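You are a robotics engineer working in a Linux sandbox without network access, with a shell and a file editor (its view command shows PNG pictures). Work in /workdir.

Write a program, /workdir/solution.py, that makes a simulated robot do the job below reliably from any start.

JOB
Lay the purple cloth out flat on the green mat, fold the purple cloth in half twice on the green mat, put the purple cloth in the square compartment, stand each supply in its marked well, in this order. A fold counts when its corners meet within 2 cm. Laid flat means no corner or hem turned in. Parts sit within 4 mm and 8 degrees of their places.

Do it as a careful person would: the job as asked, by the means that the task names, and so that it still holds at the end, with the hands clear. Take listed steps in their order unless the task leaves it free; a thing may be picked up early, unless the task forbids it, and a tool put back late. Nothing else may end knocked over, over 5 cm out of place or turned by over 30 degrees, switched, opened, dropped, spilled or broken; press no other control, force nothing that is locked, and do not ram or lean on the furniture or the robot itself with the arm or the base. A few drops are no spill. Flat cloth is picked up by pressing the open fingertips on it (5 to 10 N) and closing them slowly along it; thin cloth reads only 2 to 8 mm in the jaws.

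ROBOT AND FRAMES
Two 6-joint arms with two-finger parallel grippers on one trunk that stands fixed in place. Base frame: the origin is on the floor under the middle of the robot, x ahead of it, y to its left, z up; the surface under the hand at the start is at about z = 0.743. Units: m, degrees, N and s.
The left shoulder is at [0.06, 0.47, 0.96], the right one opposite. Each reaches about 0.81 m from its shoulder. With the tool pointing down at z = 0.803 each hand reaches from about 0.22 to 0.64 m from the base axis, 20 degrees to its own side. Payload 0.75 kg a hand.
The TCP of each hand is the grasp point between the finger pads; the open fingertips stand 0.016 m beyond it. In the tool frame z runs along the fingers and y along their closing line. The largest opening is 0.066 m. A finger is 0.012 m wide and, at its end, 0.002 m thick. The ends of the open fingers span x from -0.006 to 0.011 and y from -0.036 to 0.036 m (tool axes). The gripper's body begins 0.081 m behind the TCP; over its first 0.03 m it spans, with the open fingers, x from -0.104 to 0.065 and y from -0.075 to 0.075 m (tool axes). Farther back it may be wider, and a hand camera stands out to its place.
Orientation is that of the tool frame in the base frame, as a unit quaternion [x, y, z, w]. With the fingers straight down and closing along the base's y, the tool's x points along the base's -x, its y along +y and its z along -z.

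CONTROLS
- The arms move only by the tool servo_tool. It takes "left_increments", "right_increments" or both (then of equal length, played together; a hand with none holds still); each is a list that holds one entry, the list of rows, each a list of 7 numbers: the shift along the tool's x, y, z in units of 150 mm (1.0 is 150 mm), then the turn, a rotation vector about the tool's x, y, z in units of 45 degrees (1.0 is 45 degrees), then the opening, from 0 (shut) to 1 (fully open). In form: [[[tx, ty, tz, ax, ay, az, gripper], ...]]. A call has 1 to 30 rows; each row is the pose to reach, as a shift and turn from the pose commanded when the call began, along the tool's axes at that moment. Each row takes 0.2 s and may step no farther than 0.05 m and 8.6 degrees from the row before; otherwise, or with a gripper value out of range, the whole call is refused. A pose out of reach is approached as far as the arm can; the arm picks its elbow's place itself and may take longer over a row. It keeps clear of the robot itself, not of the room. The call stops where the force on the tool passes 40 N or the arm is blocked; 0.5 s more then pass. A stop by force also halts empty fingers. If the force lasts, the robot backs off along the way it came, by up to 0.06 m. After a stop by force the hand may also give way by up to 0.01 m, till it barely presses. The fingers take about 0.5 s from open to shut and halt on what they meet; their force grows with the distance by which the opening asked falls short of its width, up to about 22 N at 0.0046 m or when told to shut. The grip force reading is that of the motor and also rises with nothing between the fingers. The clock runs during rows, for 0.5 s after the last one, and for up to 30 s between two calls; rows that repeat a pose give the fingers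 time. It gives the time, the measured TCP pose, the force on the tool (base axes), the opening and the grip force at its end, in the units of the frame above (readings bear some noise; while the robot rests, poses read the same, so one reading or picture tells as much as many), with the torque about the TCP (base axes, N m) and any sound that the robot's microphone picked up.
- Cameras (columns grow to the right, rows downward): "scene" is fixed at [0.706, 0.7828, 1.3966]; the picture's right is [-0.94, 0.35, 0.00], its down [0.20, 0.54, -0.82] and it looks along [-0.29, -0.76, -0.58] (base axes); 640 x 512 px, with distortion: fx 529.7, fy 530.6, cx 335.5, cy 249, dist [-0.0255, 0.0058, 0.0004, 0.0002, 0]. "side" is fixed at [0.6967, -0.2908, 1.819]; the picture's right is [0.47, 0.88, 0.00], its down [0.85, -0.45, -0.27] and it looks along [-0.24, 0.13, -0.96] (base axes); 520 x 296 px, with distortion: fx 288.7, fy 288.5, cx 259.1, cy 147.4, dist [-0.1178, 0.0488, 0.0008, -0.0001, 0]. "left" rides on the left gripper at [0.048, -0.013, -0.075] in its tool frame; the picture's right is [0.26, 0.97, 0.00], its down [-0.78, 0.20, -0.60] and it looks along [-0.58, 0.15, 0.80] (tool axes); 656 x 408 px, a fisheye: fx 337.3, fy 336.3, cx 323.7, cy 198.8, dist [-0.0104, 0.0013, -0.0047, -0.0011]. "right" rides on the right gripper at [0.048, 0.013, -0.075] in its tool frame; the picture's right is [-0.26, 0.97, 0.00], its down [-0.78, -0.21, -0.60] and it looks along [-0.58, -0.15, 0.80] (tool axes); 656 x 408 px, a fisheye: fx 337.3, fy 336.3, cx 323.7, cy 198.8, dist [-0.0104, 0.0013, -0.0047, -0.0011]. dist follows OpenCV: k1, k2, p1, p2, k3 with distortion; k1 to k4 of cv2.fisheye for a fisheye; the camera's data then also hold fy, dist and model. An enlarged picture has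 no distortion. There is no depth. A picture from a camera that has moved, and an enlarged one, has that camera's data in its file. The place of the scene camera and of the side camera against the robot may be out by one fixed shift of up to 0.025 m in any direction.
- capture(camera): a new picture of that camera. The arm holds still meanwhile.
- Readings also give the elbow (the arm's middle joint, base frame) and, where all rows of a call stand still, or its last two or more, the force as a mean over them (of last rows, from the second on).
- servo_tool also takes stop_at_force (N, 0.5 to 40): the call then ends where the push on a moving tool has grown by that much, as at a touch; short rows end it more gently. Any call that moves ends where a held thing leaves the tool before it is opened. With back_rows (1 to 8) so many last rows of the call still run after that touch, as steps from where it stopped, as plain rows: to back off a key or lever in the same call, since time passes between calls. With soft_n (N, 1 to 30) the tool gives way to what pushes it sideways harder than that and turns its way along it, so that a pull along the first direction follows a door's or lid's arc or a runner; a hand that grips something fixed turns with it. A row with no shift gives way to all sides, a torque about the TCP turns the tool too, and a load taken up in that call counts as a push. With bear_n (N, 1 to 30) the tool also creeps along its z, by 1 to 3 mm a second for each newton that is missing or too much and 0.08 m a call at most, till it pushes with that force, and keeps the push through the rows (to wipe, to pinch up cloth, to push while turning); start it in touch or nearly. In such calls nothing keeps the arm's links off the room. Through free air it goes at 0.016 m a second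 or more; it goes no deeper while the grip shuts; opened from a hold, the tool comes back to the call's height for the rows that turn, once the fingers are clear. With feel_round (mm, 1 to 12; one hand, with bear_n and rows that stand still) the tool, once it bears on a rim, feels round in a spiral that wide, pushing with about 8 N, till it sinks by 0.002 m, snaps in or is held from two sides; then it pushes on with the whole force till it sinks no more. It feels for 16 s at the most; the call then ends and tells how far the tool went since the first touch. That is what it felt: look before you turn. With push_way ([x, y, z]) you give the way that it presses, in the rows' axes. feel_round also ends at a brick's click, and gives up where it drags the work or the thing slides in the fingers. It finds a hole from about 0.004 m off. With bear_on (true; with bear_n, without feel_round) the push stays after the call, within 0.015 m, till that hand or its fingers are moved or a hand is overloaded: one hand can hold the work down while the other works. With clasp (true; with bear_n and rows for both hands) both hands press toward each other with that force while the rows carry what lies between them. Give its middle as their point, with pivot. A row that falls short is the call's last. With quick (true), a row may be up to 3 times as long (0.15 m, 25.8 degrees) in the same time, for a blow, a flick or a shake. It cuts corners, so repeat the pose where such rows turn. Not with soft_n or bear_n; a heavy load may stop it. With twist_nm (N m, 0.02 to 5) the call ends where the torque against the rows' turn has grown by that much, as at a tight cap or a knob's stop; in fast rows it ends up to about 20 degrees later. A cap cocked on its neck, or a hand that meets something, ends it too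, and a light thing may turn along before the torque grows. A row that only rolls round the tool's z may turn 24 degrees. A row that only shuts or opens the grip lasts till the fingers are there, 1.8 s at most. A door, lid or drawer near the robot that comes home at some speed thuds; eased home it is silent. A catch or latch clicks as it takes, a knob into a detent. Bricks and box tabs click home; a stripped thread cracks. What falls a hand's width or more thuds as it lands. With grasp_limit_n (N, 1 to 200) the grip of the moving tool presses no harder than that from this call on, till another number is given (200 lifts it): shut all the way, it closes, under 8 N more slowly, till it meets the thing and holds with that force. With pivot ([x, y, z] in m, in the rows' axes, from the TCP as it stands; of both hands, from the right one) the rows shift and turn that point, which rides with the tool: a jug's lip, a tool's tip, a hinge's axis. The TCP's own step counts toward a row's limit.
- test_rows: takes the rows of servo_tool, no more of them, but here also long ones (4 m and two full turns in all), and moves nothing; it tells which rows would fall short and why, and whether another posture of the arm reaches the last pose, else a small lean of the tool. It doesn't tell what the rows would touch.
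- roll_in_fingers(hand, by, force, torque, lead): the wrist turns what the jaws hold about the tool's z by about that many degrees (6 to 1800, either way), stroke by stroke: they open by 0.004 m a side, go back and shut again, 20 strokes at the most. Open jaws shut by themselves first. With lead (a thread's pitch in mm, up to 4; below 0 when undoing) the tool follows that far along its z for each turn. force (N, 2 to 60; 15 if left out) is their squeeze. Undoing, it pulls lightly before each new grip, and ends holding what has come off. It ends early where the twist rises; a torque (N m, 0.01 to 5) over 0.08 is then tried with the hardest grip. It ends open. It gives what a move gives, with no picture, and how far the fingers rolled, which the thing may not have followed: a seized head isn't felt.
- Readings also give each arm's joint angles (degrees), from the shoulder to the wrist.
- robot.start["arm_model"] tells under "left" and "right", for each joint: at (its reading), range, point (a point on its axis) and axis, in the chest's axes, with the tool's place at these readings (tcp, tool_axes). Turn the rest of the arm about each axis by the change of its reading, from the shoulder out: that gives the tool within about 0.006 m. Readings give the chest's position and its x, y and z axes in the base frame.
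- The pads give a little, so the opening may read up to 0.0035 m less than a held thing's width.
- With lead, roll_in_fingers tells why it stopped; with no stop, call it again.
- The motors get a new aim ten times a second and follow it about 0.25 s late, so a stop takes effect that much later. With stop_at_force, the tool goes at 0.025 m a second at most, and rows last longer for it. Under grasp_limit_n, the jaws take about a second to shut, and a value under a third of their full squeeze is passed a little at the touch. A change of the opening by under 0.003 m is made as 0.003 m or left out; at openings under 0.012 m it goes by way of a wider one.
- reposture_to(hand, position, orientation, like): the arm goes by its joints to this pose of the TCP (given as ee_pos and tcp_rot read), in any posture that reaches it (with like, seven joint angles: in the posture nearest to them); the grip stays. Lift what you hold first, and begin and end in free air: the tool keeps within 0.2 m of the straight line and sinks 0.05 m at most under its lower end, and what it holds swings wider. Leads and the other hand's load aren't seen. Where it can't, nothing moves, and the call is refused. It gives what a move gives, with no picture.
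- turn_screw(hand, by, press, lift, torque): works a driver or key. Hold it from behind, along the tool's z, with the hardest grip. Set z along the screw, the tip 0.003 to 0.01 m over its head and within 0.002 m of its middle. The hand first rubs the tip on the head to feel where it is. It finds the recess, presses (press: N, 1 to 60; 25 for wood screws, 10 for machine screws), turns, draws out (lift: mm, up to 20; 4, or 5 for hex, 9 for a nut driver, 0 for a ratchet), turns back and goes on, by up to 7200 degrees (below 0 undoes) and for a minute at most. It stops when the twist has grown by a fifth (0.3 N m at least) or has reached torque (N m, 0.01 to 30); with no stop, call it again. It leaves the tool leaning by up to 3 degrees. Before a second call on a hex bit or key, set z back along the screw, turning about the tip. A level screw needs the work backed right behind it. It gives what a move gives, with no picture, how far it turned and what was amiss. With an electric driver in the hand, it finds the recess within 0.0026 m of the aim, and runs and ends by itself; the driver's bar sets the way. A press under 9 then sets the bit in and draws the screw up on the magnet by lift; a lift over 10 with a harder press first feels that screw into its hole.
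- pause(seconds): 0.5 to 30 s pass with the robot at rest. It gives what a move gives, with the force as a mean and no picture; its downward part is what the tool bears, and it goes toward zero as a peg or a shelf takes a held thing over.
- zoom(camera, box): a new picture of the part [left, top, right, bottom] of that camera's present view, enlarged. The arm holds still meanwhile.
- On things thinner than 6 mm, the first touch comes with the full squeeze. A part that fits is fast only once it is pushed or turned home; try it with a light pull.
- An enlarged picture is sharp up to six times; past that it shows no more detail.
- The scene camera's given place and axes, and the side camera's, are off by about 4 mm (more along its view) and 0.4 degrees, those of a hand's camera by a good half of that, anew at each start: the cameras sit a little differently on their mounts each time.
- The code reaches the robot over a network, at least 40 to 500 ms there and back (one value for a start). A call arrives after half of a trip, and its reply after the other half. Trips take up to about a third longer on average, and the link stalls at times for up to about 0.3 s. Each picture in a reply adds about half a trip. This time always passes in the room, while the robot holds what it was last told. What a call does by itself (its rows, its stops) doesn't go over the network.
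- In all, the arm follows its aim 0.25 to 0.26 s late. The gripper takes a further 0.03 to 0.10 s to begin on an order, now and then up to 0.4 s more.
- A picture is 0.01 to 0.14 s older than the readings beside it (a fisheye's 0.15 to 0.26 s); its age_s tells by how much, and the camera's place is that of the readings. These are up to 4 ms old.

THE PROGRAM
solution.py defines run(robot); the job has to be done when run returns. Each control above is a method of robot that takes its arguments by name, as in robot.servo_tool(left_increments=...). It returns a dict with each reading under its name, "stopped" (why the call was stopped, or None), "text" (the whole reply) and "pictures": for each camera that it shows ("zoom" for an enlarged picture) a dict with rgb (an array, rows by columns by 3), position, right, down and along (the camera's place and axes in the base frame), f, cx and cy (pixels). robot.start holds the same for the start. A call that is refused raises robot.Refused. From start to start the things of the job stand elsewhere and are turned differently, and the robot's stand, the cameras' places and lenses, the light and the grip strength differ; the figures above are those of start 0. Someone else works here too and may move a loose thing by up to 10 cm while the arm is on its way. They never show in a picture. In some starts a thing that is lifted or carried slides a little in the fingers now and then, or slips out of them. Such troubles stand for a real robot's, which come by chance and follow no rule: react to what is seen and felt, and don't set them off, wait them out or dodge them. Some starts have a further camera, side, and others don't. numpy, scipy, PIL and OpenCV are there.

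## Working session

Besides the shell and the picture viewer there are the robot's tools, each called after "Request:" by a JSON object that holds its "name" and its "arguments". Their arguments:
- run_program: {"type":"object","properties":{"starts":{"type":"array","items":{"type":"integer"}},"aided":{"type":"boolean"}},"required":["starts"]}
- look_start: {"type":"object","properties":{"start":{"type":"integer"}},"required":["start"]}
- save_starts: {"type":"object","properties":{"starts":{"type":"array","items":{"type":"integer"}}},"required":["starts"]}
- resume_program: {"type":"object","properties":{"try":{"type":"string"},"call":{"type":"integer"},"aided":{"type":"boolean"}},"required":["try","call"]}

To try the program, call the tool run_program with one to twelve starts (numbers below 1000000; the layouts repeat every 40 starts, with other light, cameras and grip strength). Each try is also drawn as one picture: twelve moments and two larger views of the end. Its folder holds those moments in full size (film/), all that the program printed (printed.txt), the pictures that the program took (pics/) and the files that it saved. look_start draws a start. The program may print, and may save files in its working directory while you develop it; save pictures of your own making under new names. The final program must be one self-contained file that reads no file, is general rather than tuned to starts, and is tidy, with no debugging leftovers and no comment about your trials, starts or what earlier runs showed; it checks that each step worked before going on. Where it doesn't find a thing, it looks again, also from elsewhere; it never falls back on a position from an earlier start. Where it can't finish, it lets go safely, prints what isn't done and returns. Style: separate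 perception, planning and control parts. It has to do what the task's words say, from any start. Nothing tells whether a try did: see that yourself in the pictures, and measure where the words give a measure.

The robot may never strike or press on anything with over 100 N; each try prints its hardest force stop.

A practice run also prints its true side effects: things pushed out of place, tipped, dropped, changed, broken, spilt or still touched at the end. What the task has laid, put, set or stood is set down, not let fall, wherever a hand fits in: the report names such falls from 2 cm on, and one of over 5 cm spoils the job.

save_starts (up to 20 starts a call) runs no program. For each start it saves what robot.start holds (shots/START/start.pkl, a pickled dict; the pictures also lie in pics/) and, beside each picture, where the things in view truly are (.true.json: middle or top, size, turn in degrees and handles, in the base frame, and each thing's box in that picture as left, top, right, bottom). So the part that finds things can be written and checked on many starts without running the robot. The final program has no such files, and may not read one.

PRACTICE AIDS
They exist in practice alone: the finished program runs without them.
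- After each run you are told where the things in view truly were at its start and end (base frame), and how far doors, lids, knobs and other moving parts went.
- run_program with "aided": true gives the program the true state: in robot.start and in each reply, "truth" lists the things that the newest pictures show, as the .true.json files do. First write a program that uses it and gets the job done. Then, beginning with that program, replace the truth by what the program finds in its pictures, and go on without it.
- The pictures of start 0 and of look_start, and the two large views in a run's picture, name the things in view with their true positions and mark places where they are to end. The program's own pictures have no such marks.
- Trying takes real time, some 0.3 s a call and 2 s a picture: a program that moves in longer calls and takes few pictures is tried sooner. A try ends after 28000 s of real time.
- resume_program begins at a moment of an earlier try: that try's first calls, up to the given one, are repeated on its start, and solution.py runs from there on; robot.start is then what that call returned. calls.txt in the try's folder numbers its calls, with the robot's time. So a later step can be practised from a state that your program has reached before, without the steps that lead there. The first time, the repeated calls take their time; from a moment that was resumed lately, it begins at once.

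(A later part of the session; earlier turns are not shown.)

```bash
cd /workdir/dev; ls; wc -l src/*; cat build.sh; cat src/10_geometry* src/20_view*
```

```text
build.sh
common.py
dry.py
e27.py
e28.py
e29.py
e30.py
ed.py
flow.py
fz.py
harness.py
lg.sh
lib.py
nipstat.py
off.py
old
r1.py
res.sh
seq2.py
src
tr.py
vm.py
x.py
   147 src/10_geometry.py
   252 src/20_view.py
   146 src/30_cloth_view.py
   231 src/35_supply_view.py
   168 src/40_arm.py
   325 src/50_cloth_plan.py
   106 src/55_supply_plan.py
   262 src/60_rig.py
    60 src/70_calibrate.py
   278 src/75_cloth_moves.py
   189 src/77_cloth_steps.py
   271 src/80_supply_moves.py
  2435 total
#!/bin/bash
# build.sh [experiment.py] : development build with harness;  build.sh final : plain program
cd /workdir/dev
python3 - "$@" <<'P'
import sys,glob
s="\n\n\n".join(open(f).read().strip("\n") for f in sorted(glob.glob('src/*.py')))+"\n"
open('lib.py','w').write(s+"\ndef say(*a): print(*a)\ndef report(*a): pass\n")
if sys.argv[1:]==['final']:
    s="".join(l for l in s.splitlines(True) if not l.rstrip().endswith('#D'))
else:
    s+=open('harness.py').read()+"".join(open(f).read() for f in sys.argv[1:])
compile(s,'solution.py','exec'); open('../solution.py','w').write(s)
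P
import collections
import contextlib
import itertools
import math
import re

import cv2
import numpy as np
from scipy import ndimage
from scipy.spatial.transform import Rotation

# ======================================================================================
# Geometry
# ======================================================================================

HANDS = ("left", "right")
SIDE = {"left": 1.0, "right": -1.0}
UP = np.array([0.0, 0.0, 1.0])

MAT_Z = 0.743
TABLE_Z = MAT_Z - 0.003
MAT_HALF = np.array([0.20, 0.22])
MAT_MARGIN = 0.015
MAT_CELL = 0.02


class Setback(Exception):
    """A step cannot be completed."""


def unit(v):
    v = np.asarray(v, float)
    return v / (np.linalg.norm(v, axis=-1, keepdims=True) + 1e-12)


def length(v):
    return np.linalg.norm(v, axis=-1)


def at_height(xy, z):
    xy = np.asarray(xy, float)[..., :2]
    return np.concatenate([xy, np.full(xy.shape[:-1] + (1,), z)], -1)


def heading(degrees):
    a = np.radians(degrees)
    return np.stack([np.cos(a), np.sin(a), np.zeros_like(a)], -1)


def bearing(v):
    return math.degrees(math.atan2(v[1], v[0]))


def wrap(degrees, period=360.0):
    return (degrees + period / 2) % period - period / 2


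def across(v):
    """Plane vectors turned a quarter turn anticlockwise."""
    return np.stack([-v[..., 1], v[..., 0]], -1)


def turn(vector):
    return Rotation.from_rotvec(vector).as_matrix()


def turn_vector(matrix):
    return Rotation.from_matrix(matrix).as_rotvec()


def pose(position, axes=None):
    t = np.eye(4)
    t[:3, 3] = position
    if axes is not None:
        t[:3, :3] = axes
    return t


def carry(t, points):
    return np.asarray(points) @ t[:3, :3].T + t[:3, 3]


def shifted(t, shift):
    return pose(t[:3, 3] + shift, t[:3, :3])


def nudge(twist, pivot):
    """The motion that turns by twist[3:] about the pivot and shifts by twist[:3]."""
    r = turn(twist[3:])
    return pose(pivot + twist[:3] - r @ pivot, r)


def twist_between(start, end):
    return np.concatenate([end[:3, 3] - start[:3, 3], turn_vector(end[:3, :3] @ start[:3, :3].T)])


def tool_axes(yaw=0.0, tilt=0.0, toward=None):
    """Fingers down, the camera facing `yaw`, the tips then swung by `tilt` toward a bearing."""
    down = turn(UP * math.radians(yaw)) @ np.diag([-1.0, 1.0, -1.0])
    way = heading(yaw if toward is None else toward)
    return turn(np.cross(way, UP) * math.radians(tilt)) @ down


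def swung(tips, toward, degrees):
    """The pose turned about its fingertips so that they point more toward a bearing."""
    return pose(tips[:3, 3], turn(np.cross(heading(toward), UP) * math.radians(degrees)) @ tips[:3, :3])


def tilt_of(axis):
    """The angle between a unit vector and the vertical, in degrees."""
    return math.degrees(math.acos(min(abs(axis[2]), 1.0)))


def yaw_and_lean(axes):
    """Inverse of tool_axes: the yaw, and the tilt as a level vector in degrees."""
    fingers = axes[:, 2]
    tilt = math.atan2(length(fingers[:2]), -fingers[2])
    way = unit(at_height(fingers, 0.0))
    down = turn(-np.cross(way, UP) * tilt) @ axes
    return bearing(-down[:, 0]), way * math.degrees(tilt)


def box_corners(centre, half):
    return np.asarray(centre)[:2] + np.array([[-1, -1], [1, -1], [1, 1], [-1, 1]]) * half


def robust_fit(residuals, prior, scales, start=None):
    """Gauss-Newton with Cauchy weights and a zero-mean prior (an information matrix).

    Returns the estimate, the information that the data gave, and the residuals.
    """
    x = np.zeros(len(prior)) if start is None else np.array(start, float)
    information = np.zeros_like(prior)
    for scale in scales:
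        r = residuals(x)
        slope = np.stack([(residuals(x + e * 1e-6) - r) / 1e-6 for e in np.eye(len(x))], 1)
        step = np.zeros_like(x)
        for _ in range(6):
            weighted = slope.T / (1 + ((r + slope @ step) / scale) ** 2)
            information = weighted @ slope
            step = -np.linalg.solve(information + prior, weighted @ r + prior @ x)
        x = x + step
    return x, information, residuals(x)


def twist_prior(shift, degrees):
    return np.diag(np.repeat([shift, math.radians(degrees)], 3) ** -2.0)
# ======================================================================================
# Perception: pictures
# ======================================================================================

MAT_COLOUR = np.array([69.0, 110.0, 88.0])


def blur(image, sigma):
    return cv2.GaussianBlur(np.asarray(image, np.float32), (0, 0), sigma)


def disc(radius):
    size = 2 * max(int(round(radius)), 1) + 1
    return cv2.getStructuringElement(cv2.MORPH_ELLIPSE, (size, size))


def morph(mask, operation, radius):
    return cv2.morphologyEx(mask.astype(np.uint8), operation, disc(radius)) > 0


def outlines(mask):
    found = cv2.findContours(mask.astype(np.uint8), cv2.RETR_EXTERNAL, cv2.CHAIN_APPROX_NONE)[0]
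    return [c[:, 0].astype(float) for c in sorted(found, key=cv2.contourArea, reverse=True)]


def sample(image, pixels, outside=None):
    """Bilinear values of a one-channel image; beyond its border `outside`, or the nearest value."""
    return ndimage.map_coordinates(np.asarray(image, np.float32), [pixels[..., 1], pixels[..., 0]], order=1,
                                   mode="nearest" if outside is None else "constant", cval=outside or 0.0)


def snap(image, pixels, normals, reach):
    """Slide pixels along their normals to where the image rises, or its colour changes, most; and by how much."""
    steps = np.arange(-reach - 1, reach + 1.01, 0.25)
    places = pixels[:, None] + steps[None, :, None] * normals[:, None]
    rises = [4 * ndimage.gaussian_filter1d(sample(channel, places), 3, axis=1, order=1, mode="nearest")
             for channel in np.atleast_3d(image).transpose(2, 0, 1)]
    rise = rises[0] if len(rises) == 1 else np.linalg.norm(rises, axis=0)
    best = rise[:, 4:-4].argmax(1) + 4
    before, peak, after = (rise[np.arange(len(best)), best + k] for k in (-1, 0, 1))
    fine = np.clip((after - before) / np.maximum(4 * peak - 2 * before - 2 * after, 1e-9), -1, 1)
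    return pixels + normals * (steps[best] + 0.25 * fine)[:, None], peak


class View:
    """A picture with its lens and the camera's pose in the table frame, as given and as corrected."""

    def __init__(self, picture, frame):
        self.rgb = np.asarray(picture["rgb"], np.float32)
        self.size = np.array(self.rgb.shape[1::-1])
        u, _, vt = np.linalg.svd(np.column_stack([picture["right"], picture["down"], picture["along"]]))
        self.nominal = frame @ pose(picture["position"], u @ vt)
        self.pose = self.nominal
        self.focal = np.array([picture["f"], picture.get("fy", picture["f"])], float)
        self.centre = np.array([picture["cx"], picture["cy"]], float)
        self.fisheye = picture.get("model") == "fisheye"
        self.dist = np.asarray(picture.get("dist", np.zeros(5)), float)

    @property
    def eye(self):
        return self.pose[:3, 3]

    def project(self, points):
        c = (np.asarray(points, float) - self.eye) @ self.pose[:3, :3]
        if self.fisheye:
            r = length(c[..., :2]) + 1e-12
            angle = np.arctan2(r, c[..., 2])
            bend = np.polyval([*self.dist[::-1], 1.0], np.minimum(angle, 1.35) ** 2)
            xy = c[..., :2] * (angle * bend / r)[..., None]
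        else:
            x, y = (c[..., k] / np.maximum(c[..., 2], 1e-3) for k in (0, 1))
            k1, k2, p1, p2, k3 = self.dist
            s = np.minimum(x * x + y * y, 2.0)
            bend = np.polyval([k3, k2, k1, 1.0], s)
            xy = np.stack([x * bend + 2 * p1 * x * y + p2 * (s + 2 * x * x),
                           y * bend + 2 * p2 * x * y + p1 * (s + 2 * y * y)], -1)
        return xy * self.focal + self.centre

    def rays(self, pixels):
        pixels = np.asarray(pixels, float)
        if pixels.size == 0:
            return np.zeros((0, 3))
        lens = np.diag([*self.focal, 1.0])
        lens[:2, 2] = self.centre
        straighten = cv2.fisheye.undistortPoints if self.fisheye else cv2.undistortPoints
        xy = straighten(pixels.reshape(-1, 1, 2).copy(), lens, self.dist).reshape(pixels.shape)
        return unit(at_height(xy, 1.0)) @ self.pose[:3, :3].T

    def on_plane(self, pixels, z):
        return meet_plane(self.eye, self.rays(pixels), z)

    def shows(self, pixels, margin=2):
        return np.all((pixels >= margin) & (pixels <= self.size - 1 - margin), -1)

    def pixel_size(self, point):
        return length(np.asarray(point) - self.eye) / self.focal[0]

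    def from_above(self, image, points, outside=0):
        """The image's values at a grid of points in the room."""
        pixels = self.project(points).astype(np.float32)
        return cv2.remap(np.asarray(image, np.float32), pixels[..., 0], pixels[..., 1], cv2.INTER_LINEAR,
                         borderValue=outside)

    def tints(self, sigma=0.8):
        """Log ratios of red and of blue to green, and the brightest channel."""
        smooth = blur(self.rgb, sigma) + 3
        return np.log(smooth[..., 0] / smooth[..., 1]), np.log(smooth[..., 2] / smooth[..., 1]), smooth.max(-1)


def meet_plane(eye, rays, z):
    return eye + rays * ((z - eye[2]) / np.minimum(rays[..., 2], -0.02))[..., None]


class Grid:
    """A level raster over the table; its columns run along x and its rows along y."""

    def __init__(self, centre, half, step):
        self.low = np.asarray(centre, float)[:2] - half
        self.step = step
        count = np.broadcast_to(np.round(2 * np.asarray(half) / step).astype(int) + 1, 2)
        self.xy = self.place(np.stack(np.meshgrid(np.arange(count[0]), np.arange(count[1])), -1))

    def place(self, cells):
        return self.low + np.asarray(cells) * self.step

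    def cell(self, xy):
        return (np.asarray(xy)[..., :2] - self.low) / self.step


# ======================================================================================
# Perception: the mat and the fingers as calibration targets
# ======================================================================================

# The fingertips' middle in the tool frame, and the edges of a finger that its camera sees in outline.
TIP = np.array([0.0033, 0.0, 0.017])
FINGER_EDGES = np.array([[[0.0110, 0.0098, 0.0017], [0.0087, 0.0034, 0.0143]],
                         [[0.0068, 0.0000, 0.0170], [-0.0002, 0.0000, 0.0170]],
                         [[-0.0024, 0.0002, 0.0148], [-0.0060, 0.0012, 0.0043]]])


def mat_mask(view):
    red, blue, bright = view.tints()
    green = (red < -0.2) & (blue < -0.08) & (blue > red - 0.12)
    if green.any():
        green &= bright > 0.4 * np.percentile(bright[green], 70)
    return morph(morph(green, cv2.MORPH_OPEN, 1), cv2.MORPH_CLOSE, 2)


def colour_gain(view):
    """Channel gains that give the mat its usual colour, or None without enough mat in view."""
    inner = morph(mat_mask(view), cv2.MORPH_ERODE, 3)
    return (MAT_COLOUR / np.median(view.rgb[inner], 0)).astype(np.float32) if inner.sum() > 1000 else None


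def find_mat(view):
    """The mat's middle and yaw as this camera has them, or None."""
    grid = Grid([0.5, 0.0], np.array([0.45, 0.6]), 0.002)
    seen = view.from_above(mat_mask(view), at_height(grid.xy, MAT_Z)) > 0.5
    for outline in outlines(morph(seen, cv2.MORPH_OPEN, 3))[:1]:
        centre, size, yaw = cv2.minAreaRect(outline.astype(np.float32))
        if np.abs(np.sort(size) * grid.step - 2 * MAT_HALF).max() < 0.04:
            return at_height(grid.place(centre), MAT_Z), wrap(yaw, 90.0)
    return None


def mat_border(view, mask):
    """Pixels where the mat ends and the table begins."""
    pixels = np.vstack([np.zeros((0, 2))] + [c[::2] for c in outlines(mask) if len(c) > 40])
    down, right = np.gradient(blur(mask, 2))
    out = -unit(np.stack([sample(right, pixels), sample(down, pixels)], -1))
    red, blue, _ = view.tints()
    level = blur(view.rgb[..., 0], 0.6)
    beyond = pixels + 5 * out
    wood = ((sample(level, beyond) > 1.4 * sample(level, pixels - 4 * out))
            & (sample(red, beyond) > 0.03) & (sample(blue, beyond) < -0.18))
    return snap(level, pixels[wood], out[wood], 3)[0]


def mat_lines(view, mask):
    """Pixels on the crests of the mat's grid lines."""
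    level = np.log(view.rgb.sum(-1) + 10)
    dx, dy, xx, yy, xy = (ndimage.gaussian_filter(level, 1.2, order=o, truncate=6)
                          for o in ((0, 1), (1, 0), (0, 2), (2, 0), (1, 1)))
    bend = (xx + yy) / 2 - np.hypot((xx - yy) / 2, xy)
    angle = 0.5 * np.arctan2(-2 * xy, yy - xx)
    normal = np.stack([np.cos(angle), np.sin(angle)], -1)
    offset = -(dx * normal[..., 0] + dy * normal[..., 1]) / np.minimum(bend, -1e-9)
    crest = morph(mask, cv2.MORPH_ERODE, 6) & (np.abs(offset) < 0.55)
    if crest.any():
        crest &= bend < min(-0.008, 0.5 * np.percentile(bend[crest], 5))
    pixels = np.argwhere(crest)[:, ::-1] + normal[crest] * offset[crest][:, None]
    return pixels[::len(pixels) // 1000 + 1]


def sight_on_mat(view, mat, pivot, prior, use_grid=True):
    """The twist about `pivot` that makes the camera agree with the mat, and its information; or None."""
    mask = mat_mask(view)

    def hits(rays, twist):
        move = nudge(twist, pivot)
        return (meet_plane(carry(move, view.eye), rays @ move[:3, :3].T, MAT_Z) - mat)[:, :2]

    def usable(pixels, coarsest):
        rays = view.rays(pixels)
        grain = (view.eye[2] - MAT_Z) / np.minimum(rays[:, 2], -0.02) ** 2 / view.focal[0]
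        return rays[grain < coarsest], grain[grain < coarsest]

    border, border_grain = usable(mat_border(view, mask), 0.005)
    lines, line_grain = usable(mat_lines(view, mask), 0.0016)
    if len(border) < 40:
        return None

    def off_border(twist):
        return (np.abs(hits(border, twist)) - MAT_HALF).max(1) / border_grain

    def off_lines(twist):
        d = wrap(hits(lines, twist), MAT_CELL)
        return np.where(np.abs(d[:, 0]) < np.abs(d[:, 1]), d[:, 0], d[:, 1]) / line_grain

    def off_both(twist):
        return np.concatenate([0.5 * off_border(twist), off_lines(twist)])

    twist, information, _ = robust_fit(lambda t: 0.3 * off_border(t), prior, (12, 6, 3, 1, 0.5, 0.3))
    if use_grid and len(lines) > 150:
        fine, fine_information, _ = robust_fit(off_both, prior, (4, 2, 1, 0.7, 0.7), twist)
        if np.median(np.abs(off_lines(fine))) < 0.7 and np.percentile(np.abs(off_border(fine)), 85) < 2.5:
            return fine, fine_information
    return (twist, information * 0.1) if np.median(np.abs(off_border(twist))) < 1.0 else None


def camera_seat(shots):
    """How far a hand's camera sits off its nominal place, from (view, tool pose, opening) shots."""
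    along = np.linspace(0, 1, 8)[:, None]
    points = np.vstack([a + (b - a) * along for a, b in FINGER_EDGES])
    ways = np.repeat(unit(FINGER_EDGES[:, 1] - FINGER_EDGES[:, 0]), len(along), 0)
    seat = np.zeros(3)
    for reach in (20, 10, 5, 3):
        marks = []
        for (view, tool, opening), side in itertools.product(shots, (-1, 1)):
            mirror = np.array([1, side, 1])
            edge = (points + [0, opening / 2, 0]) * mirror
            pixels = view.project(carry(tool, edge - seat))
            normals = side * across(unit(view.project(carry(tool, edge - seat + 0.001 * ways * mirror)) - pixels))
            found, rise = snap(np.minimum(view.rgb[..., 1], 130), pixels, normals, reach)
            good = rise > 6
            marks.append((view, tool, edge[good], found[good], normals[good]))

        def misfit(shift):
            return np.concatenate([((v.project(carry(t, e - shift)) - q) * n).sum(1) for v, t, e, q, n in marks])

        seat = robust_fit(misfit, np.eye(3) / 0.003 ** 2, (reach / 3, reach / 6), seat)[0]
    return seat
```

```bash
cd /workdir/dev; cat src/50_cloth_plan* src/60_rig*
```

```text
# ======================================================================================
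# Planning: holds on the cloth and the ways to lay it
# ======================================================================================
# A hold is a dict from hand to fingertip pose.
#
# In a nip one fingertip presses on the cloth `bite` inside its edge, and the other sweeps up to it along
# `way`: the hem then stands up flat between the jaws. `tips` is the level pose with the tips on the edge.
# A sweep is the reverse: the inner fingertip pins the cloth while the other one strokes it flat up to the edge.
Nip = collections.namedtuple("Nip", "tips way bite layers step")

# A move to unfold the cloth: its kind ("trail" by one tip, "hem" by two corners, or "skew" by a corner and an edge),
# the area that the cloth covered before, and whether it is drawn down away from the robot.
Move = collections.namedtuple("Move", "kind area outward")

NIP_BITE = 0.022
CREASE_BITE = 0.031
FINGER_STEP = {1: 0.0009, 4: 0.003}
FLAP = 0.016
PINCH_INSETS = {1: (0.017, 0.017), 2: (0.02, 0.015)}
FARTHEST_HANG = 0.72


def work_centre(mat):
    """The place on the mat for the open cloth that both arms reach best."""
    return np.array([np.clip(0.46, mat[0] - 0.022, mat[0] + 0.026), mat[1] + 0.02, MAT_Z])


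def is_on_mat(points, mat, margin=0.003):
    return (np.abs(points[..., :2] - mat[:2]) < MAT_HALF + margin).all()


def middle_of(hold):
    return np.mean([tips[:3, 3] for tips in hold.values()], 0)


def line_of(hold):
    """From the right hand's fingertips to the left hand's."""
    return at_height(hold["left"][:3, 3] - hold["right"][:3, 3], 0.0)


def moved(hold, shift):
    return {h: shifted(tips, shift) for h, tips in hold.items()}


def placed(hold, middle, swing):
    """The hold moved to a new middle and turned by so many degrees."""
    move = nudge(np.append(middle - middle_of(hold), UP * math.radians(swing)), middle_of(hold))
    return {h: move @ tips for h, tips in hold.items()}


def widened(hold, extra):
    return {h: shifted(tips, SIDE[h] * unit(line_of(hold)) * extra / 2) for h, tips in hold.items()}


def reachable(arms, hold):
    """The poses in free air, leaning as the reach, the platform and the other hand demand."""
    poses = {}
    for h, tips in hold.items():
        found = arms[h].within_reach(tips, most=70.0)
        poses[h] = (arms[h].reaching(tips[:3, 3], yaw_and_lean(tips[:3, :3])[0]) if found is None
                    else arms[h].off_platform(found))
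    if len(poses) == 2:
        near = min(poses, key=lambda h: poses[h][0, 3])
        for _ in range(12):
            if room_between(arms, poses) < HAND_ROOM:
                poses[near] = swung(poses[near], bearing(-SIDE[near] * line_of(poses)), 2.0)
    return poses


def nip_options(arm, point, inward, bite=NIP_BITE, layers=1, least_tilt=0.0):
    """(cost, nip) for a point on the cloth's edge, the most upright and square to the edge first."""
    options, outward = [], arm.azimuth(point)
    for quarter, skew in itertools.product((90, -90), (0, 10, -10, 20, -20, 32, -32, 46, -46, 65, -65)):
        way, depth = heading(bearing(inward) + skew), bite / math.cos(math.radians(min(abs(skew), 40)))
        farthest = point + way * (depth if way @ heading(outward) > 0 else 0.3 * depth)
        tips = arm.level_pose(farthest if point[0] > 0.35 else point + 0.3 * depth * way, bearing(way) + quarter, least_tilt)
        if tips is not None:
            cost = (skew / 28) ** 2 + (tilt_of(tips[:3, 2]) / 30) ** 2 + abs(wrap(bearing(way) + quarter - outward)) / 600
            options.append((cost, Nip(pose(point, tips[:3, :3]), way, depth, layers, FINGER_STEP[layers])))
    return sorted(options, key=lambda option: option[0])


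def astride(nip, opening, step):
    """The pose with the inner fingertip at the nip's bite and the outer one lower by `step`."""
    roll = turn(np.cross(nip.way, UP) * step / max(opening, 0.01))
    return pose(nip.tips[:3, 3] + nip.way * (nip.bite - opening / 2), roll @ nip.tips[:3, :3])


def clear_of_border(nip, mat):
    """The nip with its outer finger kept from catching on the mat's edge."""
    return nip if is_on_mat(nip.tips[:3, 3] - 0.008 * nip.way, mat, -0.006) else nip._replace(step=-0.0003)


def closed(nips):
    """The hold in which the nips end."""
    return {h: shifted(nip.tips, nip.way * nip.bite) for h, nip in nips.items()}


def best_pair(arms, options):
    """The cheapest nips for both hands that keep them clear of each other; or None."""
    for pair in sorted(itertools.product(*options), key=lambda pair: pair[0][0] + pair[1][0]):
        nips = {h: nip for h, (_, nip) in zip(HANDS, pair)}
        if min(room_between(arms, hold) for hold in (closed(nips), {h: n.tips for h, n in nips.items()})) > HAND_ROOM:
            return nips
    return None


def edge_options(arm, shape, index, distance, bite, z=MAT_Z):
    """Nip options at that distance along the outline from one of its points."""
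    inward = across(unit(shape.along(index, distance + 0.014) - shape.along(index, distance - 0.014)))
    return nip_options(arm, at_height(shape.along(index, distance), z), inward, bite)


def single_nip(arms, shape, index, bite, hands=HANDS, z=MAT_Z):
    """The better hand's nip beside a tip of the outline; or None."""
    options = [(cost - 2 * SIDE[h] * shape.outline[index, 1], {h: nip}) for h in hands for sense in (1, -1)
               for cost, nip in edge_options(arms[h], shape, index, sense * bite, bite, z)[:1]]
    return min(options, key=lambda option: option[0])[1] if options else None


def double_nip(arms, shape, spots, bite):
    """Nips at two spots (a tip's index and a distance from it), and each hand's yaw for the taut edge; or None."""
    spots = sorted(spots, key=lambda spot: -shape.along(*spot)[1])
    runs = {h: bearing(shape.along(k, d + 0.02 * np.sign(d)) - shape.along(k, d - 0.014 * np.sign(d)))
            for h, (k, d) in zip(HANDS, spots)}
    nips = best_pair(arms, [edge_options(arms[h], shape, *spot, bite) for h, spot in zip(HANDS, spots)])
    if nips is None:
        return None
    return nips, {h: -90 * SIDE[h] * np.sign(-nip.tips[:3, 0] @ heading(runs[h])) for h, nip in nips.items()}


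def likely_hems(shape):
    """(log odds, first, last) that the outline runs along one hem between two of its tips, the likeliest first."""
    angles, found = shape.angles(0.016), []
    for pair in itertools.combinations(shape.tips(), 2):
        spots = shape.outline[list(pair)]
        chord, normal = length(spots[1] - spots[0]) / CLOTH_SIDE, across(unit(spots[1] - spots[0]))
        bulge, ends = min((np.abs((shape.stretch(*ends) - spots[0]) @ normal).max(), ends)
                          for ends in (pair, pair[::-1]))
        blunt = np.maximum(angles[list(pair)] - 95, 0).sum()
        found.append((24 * abs((shape.centre - spots[0]) @ normal) - 5 * bulge - 0.038 * blunt - 0.7
                      - 4 * max(0.93 - chord, 0) - 28 * max(chord - 1.02, 0.5 - chord, 0), *ends))
    return sorted(found, reverse=True)


def farthest_pair(shape):
    """Indices of the outline's two points farthest apart, the one nearer to the robot first."""
    apart = length(shape.outline[:, None] - shape.outline)
    return sorted(np.unravel_index(apart.argmax(), apart.shape), key=lambda k: shape.outline[k, 0])


def unfolding_moves(shape, previous, inset):
    """Two-handed holds worth trying on this silhouette after the previous move, the most promising first."""
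    share, hems = shape.area / CLOTH_SIDE ** 2, likely_hems(shape)
    if share > 0.65:
        def merit(odds, first, last):
            chord = shape.outline[last] - shape.outline[first]
            was_held = previous.kind == "hem" and unit(chord)[1] * (1 if previous.outward else -1) > 0.8
            return (0.3 * max(odds, 0.0) + 3 - 12 * max(0.98 - length(chord) / CLOTH_SIDE, 0) - was_held
                    - 0.5 * abs(unit(chord)[0]))
        hems = sorted(((merit(*hem), *hem[1:]) for hem in hems if hem[0] > -1.5), reverse=True)
    stuck = previous.kind == "hem" and shape.area < min(previous.area * 1.1, 0.65 * CLOTH_SIDE ** 2)
    moves = [("hem", [(first, inset), (last, -inset)]) for odds, first, last in hems if odds > -0.3 and not stuck]
    near, far = farthest_pair(shape)
    if previous.kind != "skew" and length(shape.outline[near] - shape.outline[far]) > 1.06 * CLOTH_SIDE:
        moves += [("skew", [(far, -sense * inset), (near, sense * 0.07)]) for sense in (1, -1)]
    if previous.kind == "skew":
        moves += [("hem", [(first, inset), (last, -inset)]) for odds, first, last in hems[:1] if odds > -1.0]
    return moves


def unfolding_plans(arms, shape, previous, bite):
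    """(kind, nips, yaws, sideways shift of the hold over the cloth) of the moves within reach, the best first."""
    for kind, spots in unfolding_moves(shape, previous, bite - 0.009):
        found = double_nip(arms, shape, spots, bite)
        if found:
            overhang = abs(max(spots, key=lambda spot: shape.along(*spot)[1])[1])
            yield kind, *found, 0.0 if kind == "hem" else -0.012 - 0.4 * overhang
    for index in farthest_pair(shape):
        nips = single_nip(arms, shape, index, bite)
        if nips:
            yield "trail", nips, None, 0.0


def squared_up(arms, hold, yaws, middle, share):
    """The hold moved to a new middle, and turned by that share toward lying along y with the given yaws."""
    poses = placed(hold, middle, share * wrap(90 - bearing(line_of(hold))))
    for h, tips in hold.items():
        outward = arms[h].azimuth(tips[:3, 3])
        yaw = outward + wrap(yaw_and_lean(tips[:3, :3])[0] - outward)
        poses[h] = pose(poses[h][:3, 3], tool_axes(yaw + share * (yaws[h] - yaw)))
    return poses


def way_down(last, way, drop, run):
    """Places from which cloth, hanging `drop` long, is drawn over the table along `way` and down to the last one."""
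    knee = 0.82 * drop
    return [last + UP * height - way * back
            for back, height in ((run, drop + 0.025), (run - 0.02, drop), (min(knee + 0.02, run - 0.05), knee),
                                 (0.04, 0.035), (0.0, 0.0))]


def way_over_edge(last, drop, mat):
    """Places from which hanging cloth is drawn up over the table's near edge, which strokes its corners straight.

    Where the robot's platform leaves no gap, the cloth is just drawn down on the table away from the robot.
    """
    edge = mat[0] - MAT_HALF[0] - MAT_MARGIN
    if edge < PLATFORM_FRONT + 0.03:
        return way_down(last, heading(0.0), drop, last[0] - PLATFORM_FRONT - 0.035)
    gap = max(edge - 0.05, PLATFORM_FRONT + 0.012)
    course = ((gap + 0.05, drop + 0.03), (gap, drop + 0.02), (gap, drop - 0.03), (edge + 0.1 * drop, drop - 0.05),
              (edge + 0.62 * drop, 0.52 * drop), (last[0] - 0.03, 0.038))
    return [np.array([x, last[1], MAT_Z + height]) for x, height in course] + [last]


def is_open(shape):
    """Whether the cloth lies so nearly square that smoothing may do the rest."""
    return shape.area > 0.85 * CLOTH_SIDE ** 2 and shape.sides().min() > 0.28 and shape.faults()[0].max() < 0.032


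def is_flat(shape, slack=0.0):
    """Whether no corner or hem is turned in. A corner that merely curls up looks short too, but stays pointed."""
    blunt, wavy = shape.faults()
    blunt += 0.3 * np.maximum(shape.tip_widths() - 0.02, 0.0)
    return shape.sides().min() > 0.324 - slack and blunt.max() < 0.0105 + slack and wavy.max() < 0.0065 + slack


def is_folded(shape, layers, slack):
    """Whether the outline is that of so many layers whose corners meet; layers that are askew enlarge it."""
    wanted = CLOTH_SIDE / np.array([2, 2, layers / 2, layers / 2])
    excess = np.sort(shape.sides()) - wanted
    return excess.min() > -0.008 - slack and excess.max() < 0.017 + slack and np.max(shape.faults()) < 0.016 + slack


def rough_spots(shape, held_corners=()):
    """(point, inward, bite) of the sweeps that lay out turned or raised corners and hems."""
    corners, (blunt, wavy), sides = shape.quadrangle(), shape.faults(), shape.sides()
    spots = []
    for k, corner in enumerate(corners):
        if k in held_corners or blunt[k] > 0.0065 or (not held_corners and min(sides[k - 1], sides[k]) < 0.325):
            spots.append((corner, unit(corners.mean(0) - corner), blunt[k]))
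        hem = np.linspace(corner, corners[(k + 1) % 4], 40)[4:-4]
        missing = -shape.depth(hem)
        if missing.max() > 0.005 + 0.003 * bool(held_corners):
            spots.append((hem[missing.argmax()], across(unit(hem[-1] - hem[0])), missing.max()))
    return [(at_height(point, MAT_Z), inward, np.clip(2 * missing + 0.022, 0.045, 0.075)) for point, inward, missing in spots]


def sweep_turns(arms, spots):
    """The nips for sweeping the spots, for both hands at once where they have room."""
    queues = {h: [] for h in HANDS}
    for point, inward, bite in spots:
        options = {h: nip_options(arms[h], point, inward, bite) for h in HANDS}
        able = [h for h in HANDS if options[h]]
        if able:
            hand = min(able, key=lambda h: options[h][0][0] - 2 * SIDE[h] * point[1])
            queues[hand].append(options[hand])
    turns = []
    for pair in itertools.zip_longest(*queues.values()):
        both = all(pair) and best_pair(arms, [options[:4] for options in pair])
        turns += [both] if both else [{h: options[0][1]} for h, options in zip(HANDS, pair) if options]
    return turns


def crease_ends(arms, corners, insets):
    """The hold just inside the middles of a quadrangle's last and second edge, as upright as can be; or None."""
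    ends = {"left": at_height(corners[0] + corners[3], 2 * MAT_Z) / 2, "right": at_height(corners[1] + corners[2], 2 * MAT_Z) / 2}
    line = unit(ends["left"] - ends["right"])
    for tilts in sorted(itertools.product(range(0, 43, 2), range(-10, 43, 2)), key=lambda pair: pair[0] ** 2 + 3 * pair[1] ** 2):
        hold = {h: pose(ends[h] - SIDE[h] * line * inset, tool_axes(bearing(-line), SIDE[h] * tilt))
                for h, inset, tilt in zip(HANDS, insets, tilts)}
        if room_between(arms, hold) > HAND_ROOM and all(arms[h].manages(hold[h]) for h in HANDS):
            return hold
    return None


def strip_centre(arms, mat):
    """The place for the once folded cloth where the hands best reach the middles of its near and far edges."""
    def margin(centre):
        near, far = (pose(centre + [x, 0.0, 0.0], tool_axes(0.0, tilt)) for x, tilt in ((-0.064, 27.0), (0.069, 2.0)))
        return min(arms["left"].slack(arms["left"].wrist(near)), arms["right"].slack(arms["right"].wrist(far)),
                   arms["left"].room_from_platform(near) - PLATFORM_ROOM)

    return max((mat + [x, y, 0.0] for x in np.arange(-0.10, 0.05, 0.01) for y in np.arange(-0.04, 0.041, 0.01)), key=margin)


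def rolled(arms, hold, degrees):
    """The hold with the fingertips swung away from the robot by so much, or by as much more as the reach demands."""
    for angle in np.arange(degrees, 61.0, 2.0):
        poses = {h: swung(tips, 0.0, angle) for h, tips in hold.items()}
        if all(arms[h].slack(arms[h].wrist(tips)) >= -0.002 for h, tips in poses.items()):
            break
    return poses


def sliding_course(arm, start, goal, swing):
    """Poses with level fingertips that go from start to goal and turn by so many degrees, leaning the least."""
    yaw, shares = arm.azimuth((start + goal) / 2) - swing / 2, np.linspace(0, 1, 8 + int(abs(swing) / 5))
    for tilt in range(0, 43, 3):
        course = [pose(start + share * (goal - start), tool_axes(yaw + share * swing, tilt)) for share in shares]
        if all(map(arm.manages, course)):
            return course
    raise Setback("the cloth is out of reach")


def hauling_hold(arms, shape, bench):
    """A hold for pinching the cloth wherever it lies: deep inside its outline and on even ground."""
    places = shape.grid.xy[::5, ::5].reshape(-1, 2)
    for place in places[np.argsort(-shape.depth(places))[:(shape.depth(places) > 0.02).sum()]]:
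        hand, ground = HANDS[int(place[1] < bench.mat[1])], bench.ground(Grid(place, 0.045, 0.005).xy)
        tips = arms[hand].level_pose(at_height(place, ground.max()), arms[hand].azimuth(place)) if np.ptp(ground) < 0.004 else None
        if tips is not None:
            return {hand: tips}
    raise Setback("the cloth is out of reach")


def shear_of(corners):
    """How far the opposite edges of a nearly square quadrangle are shifted against each other."""
    return (length(corners[0] - corners[2]) - length(corners[1] - corners[3])) / math.sqrt(2)


def skew_of(corners):
    """By how many degrees a quadrangle is turned from lying square with the table."""
    return bearing(corners[2] + corners[3] - corners[0] - corners[1] - across(corners[0] + corners[3] - corners[1] - corners[2]))
# ======================================================================================
# Control: motion and cameras
# ======================================================================================

ROW_SHIFT = 0.049
ROW_TURN = math.radians(8.4)
CALL_ROWS = 30
EMPTY_GAP = 0.0007
LARGEST_SHORTFALL = 0.07
JOINT_FRICTION = np.radians([0.15, 0.0, 0.5, 0.25, 0.3, 0.3])
FRICTION_PER_METRE = np.radians([0.0, 2.6, 0.0, 0.0, 0.0, 0.0])
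JOINT_DROOP = np.radians([0.0, 0.45, 0.0, 0.0, 0.0, 0.0])
DROOP_PER_METRE = np.radians([0.0, -2.7, 0.0, 0.0, 0.0, 0.0])
JOINT_STIFFNESS = np.array([150.0, 500.0, 420.0, 40.0, 80.0, 40.0])
USUAL_POSTURE = [0.0, 0.0, 0.0, 90.0, 0.0, 80.0, 0.0]


class Rig:
    """Moves the fingertips to true poses in the table frame and takes corrected pictures.

    The table frame is the base frame, turned about the mat's middle to lie square with the mat.
    """

    def __init__(self, robot):
        self.robot = robot
        self.state = robot.start
        self.fixed = [c for c in ("scene", "side") if c in robot.start["pictures"]]
        self.gain = {}
        self.camera_fix = {c: np.eye(4) for c in self.fixed}
        self.opening = {h: float(np.clip(self.state[h + "_opening"], 0, FULL_OPENING)) for h in HANDS}
        self.droop = {h: JOINT_DROOP.copy() for h in HANDS}
        self.adrift = set()
        self.set_frame(np.eye(4))
        self.command = {h: self.base_reading(h) for h in HANDS}

    def set_frame(self, frame):
        self.frame = frame
        start = self.robot.start
        chest = frame @ pose(start["chest position"], np.array(start["chest axes"]).T)
        self.arms = {h: Arm(start["arm_model"][h], chest) for h in HANDS}

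    # ---- readings

    def base_reading(self, hand):
        return pose(self.state[hand + "_ee_pos"], Rotation.from_quat(self.state[hand + "_tcp_rot"]).as_matrix())

    def reading(self, hand):
        return self.frame @ self.base_reading(hand)

    def tips(self, hand):
        return self.arms[hand].tips_at(self.reading(hand))

    def place(self, hand):
        return self.tips(hand)[:3, 3]

    def gap(self, hand):
        return self.state[hand + "_opening"]

    def force(self, hand):
        return self.frame[:3, :3] @ self.state.get(hand + "_mean force", self.state[hand + "_force"])

    # ---- motion

    def pause(self, seconds=0.5):
        self.state = self.robot.pause(seconds=seconds)

    def commands_for(self, hand, path, rest):
        """Base-frame commands that lead the joints by their friction and droop along a fingertip path."""
        arm, before, commands = self.arms[hand], self.reading(hand), []
        for tips in path:
            aim = arm.reading_for(tips)
            jacobian, lever = arm.jacobian(aim), length((aim[:3, 3] - arm.shoulder)[:2])
            friction = JOINT_FRICTION + FRICTION_PER_METRE * lever
            droop = self.droop[hand] + DROOP_PER_METRE * lever
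            travel = np.linalg.lstsq(jacobian, twist_between(before, aim), rcond=0.01)[0]
            commands.append(nudge(jacobian @ (friction * np.tanh(2 * travel / friction) + droop), aim[:3, 3]) @ aim)
            before = aim
        if rest:
            commands += [commands[-1], nudge(jacobian @ droop, before[:3, 3]) @ before]
        return [np.linalg.inv(self.frame) @ c for c in commands]

    def split(self, rows):
        """Rows of (command, opening) by hand, divided so that each step is within the limits."""
        steps, before = [], self.command
        for row in rows:
            moves = {h: twist_between(before[h], command) for h, (command, _) in row.items()}
            parts = int(max(max(length(m[:3]) / ROW_SHIFT, length(m[3:]) / ROW_TURN) for m in moves.values())) + 1
            steps += [{h: (nudge(moves[h] * part / parts, before[h][:3, 3]) @ before[h], row[h][1]) for h in row}
                      for part in range(1, parts + 1)]
            before = {h: row[h][0] for h in row}
        return steps

    def send(self, commands, opening, **options):
        """Play base-frame commands with an opening, or one a row. A slip or a slight shortfall does not end them."""
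        widths = {h: np.atleast_1d(self.opening[h] if opening is None else opening) for h in commands}
        rows = [{h: (command, widths[h][min(k, len(widths[h]) - 1)]) for h, command in zip(commands, row)}
                for k, row in enumerate(zip(*commands.values()))]
        rows, stalls = self.split(rows), 0
        while rows:
            increments, count = {}, len(rows)
            for h in commands:
                origin, listed = np.linalg.inv(self.command[h]), []
                for row in rows[:CALL_ROWS]:
                    self.command[h], self.opening[h] = row[h]
                    step = origin @ self.command[h]
                    listed.append([*(step[:3, 3] / 0.15), *(np.degrees(turn_vector(step[:3, :3])) / 45),
                                   np.clip(self.opening[h] / FULL_OPENING, 0, 1)])
                increments[h + "_increments"] = [np.array(listed).tolist()]
            self.state = self.robot.servo_tool(**increments, **options)
            rows = self.split(rows[self.rows_played(commands):])
            stalls += len(rows) >= count
            if stalls > 2:
                raise Setback("an arm cannot go on")

    def rows_played(self, hands):
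        """How many rows of the last call are done with; raises Setback if the arms met an obstacle."""
        text = self.state["text"]
        ended = re.search(r"(?:stopped in|as far as the arm can:) row (\d+)", text)
        if not ended and not self.state["stopped"]:
            return CALL_ROWS
        self.command.update({h: self.base_reading(h) for h in hands})
        self.adrift.update(hands)
        if self.state["stopped"]:
            if not ended or "held thing left" not in text:
                raise Setback("an arm met an obstacle")
            return max(int(ended.group(1)) - 1, 1)
        if max(map(float, re.findall(r"short by ([\d.]+) m", text)), default=0.0) > LARGEST_SHORTFALL:
            raise Setback("a place is out of reach")
        return int(ended.group(1))

    def reposture(self, hand, tips):
        """Go by the joints to a pose in free air; after that the commanded pose is known exactly."""
        command = self.commands_for(hand, [tips], True)[-1]
        try:
            self.state = self.robot.reposture_to(hand=hand, position=command[:3, 3].tolist(), like=USUAL_POSTURE,
                                                 orientation=Rotation.from_matrix(command[:3, :3]).as_quat().tolist())
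        except self.robot.Refused:
            return
        self.command[hand] = self.base_reading(hand) if self.state["stopped"] else command
        self.adrift.discard(hand)

    def follow(self, paths, opening=None, rest=False, **options):
        """Play fingertip paths of equal length, one pose a row. With `rest` the arms end without drift."""
        self.send({h: self.commands_for(h, path, rest) for h, path in paths.items()}, opening, **options)

    def route(self, stops, pace=0.045):
        """Paths through each hand's list of poses, the hands passing their n-th poses together."""
        paths = {h: [self.tips(h)] for h in stops}
        for leg in zip(*stops.values()):
            moves = [twist_between(paths[h][-1], t) for h, t in zip(stops, leg)]
            count = int(max(max(length(m[:3]) / pace, length(m[3:]) / (0.92 * ROW_TURN)) for m in moves)) + 1
            for h, t in zip(stops, leg):
                paths[h] += self.arms[h].straight_way(paths[h][-1], t, count)
        return {h: path[1:] for h, path in paths.items()}

    def go(self, stops, opening=None, pace=0.045, rest=False, **options):
        """Move through free air; coming to rest also teaches how far the joints droop."""
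        self.follow(self.route(stops, pace), opening, rest, **options)
        if rest and not self.state["stopped"] and "out of reach" not in self.state["text"]:
            for h, poses in stops.items():
                self.droop[h] += 0.7 * np.clip(self.joint_error(h, poses[-1]), -0.04, 0.04)

    def joint_error(self, hand, tips):
        aim = self.arms[hand].reading_for(tips)
        return np.linalg.lstsq(self.arms[hand].jacobian(aim), twist_between(self.reading(hand), aim), rcond=0.01)[0]

    def settle(self, goals, tolerance, tries=3):
        """Correct the hands' poses until their fingertips are within the tolerance."""
        for _ in range(tries):
            if all(length(self.place(h) - t[:3, 3]) < tolerance for h, t in goals.items()):
                break
            self.go({h: [t] for h, t in goals.items()}, rest=True)

    def work(self, twists, opening=None, **options):
        """Play twists about the fingertips from the present commands, one a row, as for pressing or gripping."""
        back = np.linalg.inv(self.frame)
        self.send({h: [back @ nudge(twist, self.place(h)) @ self.frame @ self.command[h] for twist in rows]
                   for h, rows in twists.items()}, opening, **options)

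    def push(self, shifts, opening=None, **options):
        """Play a shift, or one a row, from the present commands."""
        self.work({h: np.pad(np.atleast_2d(rows), ((0, 0), (0, 3))) for h, rows in shifts.items()}, opening, **options)

    def grip(self, hands, opening, **options):
        self.push({h: np.zeros((np.size(opening), 3)) for h in hands}, opening, **options)

    def give(self, hand, force):
        """The twist of the command that makes the soft joints press down so much harder at the fingertips."""
        jacobian = self.arms[hand].jacobian(self.reading(hand))
        return jacobian @ (-jacobian[2] * force / JOINT_STIFFNESS)

    # ---- pictures

    def develop(self, camera, picture):
        view = View(picture, self.frame)
        fix = self.camera_fix[camera] if camera in self.fixed else self.arms[camera].correction(self.reading(camera))
        view.pose = fix @ view.nominal
        if self.gain.get(camera) is None:
            self.gain[camera] = colour_gain(view)
        if self.gain[camera] is not None:
            view.rgb = view.rgb * self.gain[camera]
        return view

    def first_view(self, camera):
        return self.develop(camera, self.robot.start["pictures"][camera])

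    def look(self, camera):
        return self.develop(camera, self.robot.capture(camera=camera)["pictures"][camera])

    def look_at(self, camera, points):
        """A fixed camera's picture, enlarged to the part that holds the points."""
        whole = self.first_view(camera)
        pixels = whole.project(points)
        low = np.clip(pixels.min(0), 0, whole.size - 40)
        high = np.clip(pixels.max(0), low + 40, whole.size)
        box = [int(v) for v in (*low, *high)]
        return self.develop(camera, self.robot.zoom(camera=camera, box=box)["pictures"]["zoom"])


def holding(rig, hands):
    return all(rig.opening[h] == 0.0 and rig.gap(h) > EMPTY_GAP for h in hands)


def parking_pose(rig, hand):
    arm = rig.arms[hand]
    return pose(at_height(arm.shoulder + 0.30 * heading(8 * SIDE[hand]), MAT_Z + 0.26), tool_axes())


def park(rig, hands=HANDS):
    """Raise the hands and swing them out of the fixed cameras' view of the mat."""
    stops = {}
    for h in hands:
        raised = at_height(rig.place(h), max(rig.place(h)[2], MAT_Z + 0.13))
        yaw, lean = yaw_and_lean(rig.tips(h)[:3, :3])
        stops[h] = [rig.arms[h].reaching(raised, yaw, length(lean)), parking_pose(rig, h)]
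    if stops:
        with contextlib.suppress(Setback):
            rig.go(stops)
    for h in rig.adrift.intersection(hands):
        rig.reposture(h, parking_pose(rig, h))


def recover(rig, mat, why):
    """After a setback: set down on the mat whatever the hands still hold, let go and park them."""
    print(f"Setback: {why}.")
    setback(why)  #D
    full = [h for h in HANDS if holding(rig, [h])]
    for h in set(HANDS).difference(full):
        park(rig, [h])
    if full:
        stops = {}
        for h in full:
            here, yaw = rig.place(h), yaw_and_lean(rig.tips(h)[:3, :3])[0]
            there = mat + [-0.05, 0.1 * SIDE[h], 0.03]
            if (np.abs(here - mat)[:2] < MAT_HALF - 0.03).all():
                there[:2] = here[:2]
            high = max(here[2], MAT_Z + 0.09)
            stops[h] = [rig.arms[h].reaching(p, yaw) for p in (at_height(here, high), at_height(there, high), there)]
        holds = [reachable(rig.arms, dict(zip(full, poses))) for poses in zip(*stops.values())]
        rig.go({h: [hold[h] for hold in holds] for h in full}, pace=0.03)
        rig.grip(full, max(rig.gap(h) for h in full) + 0.02)
        park(rig, full)
```

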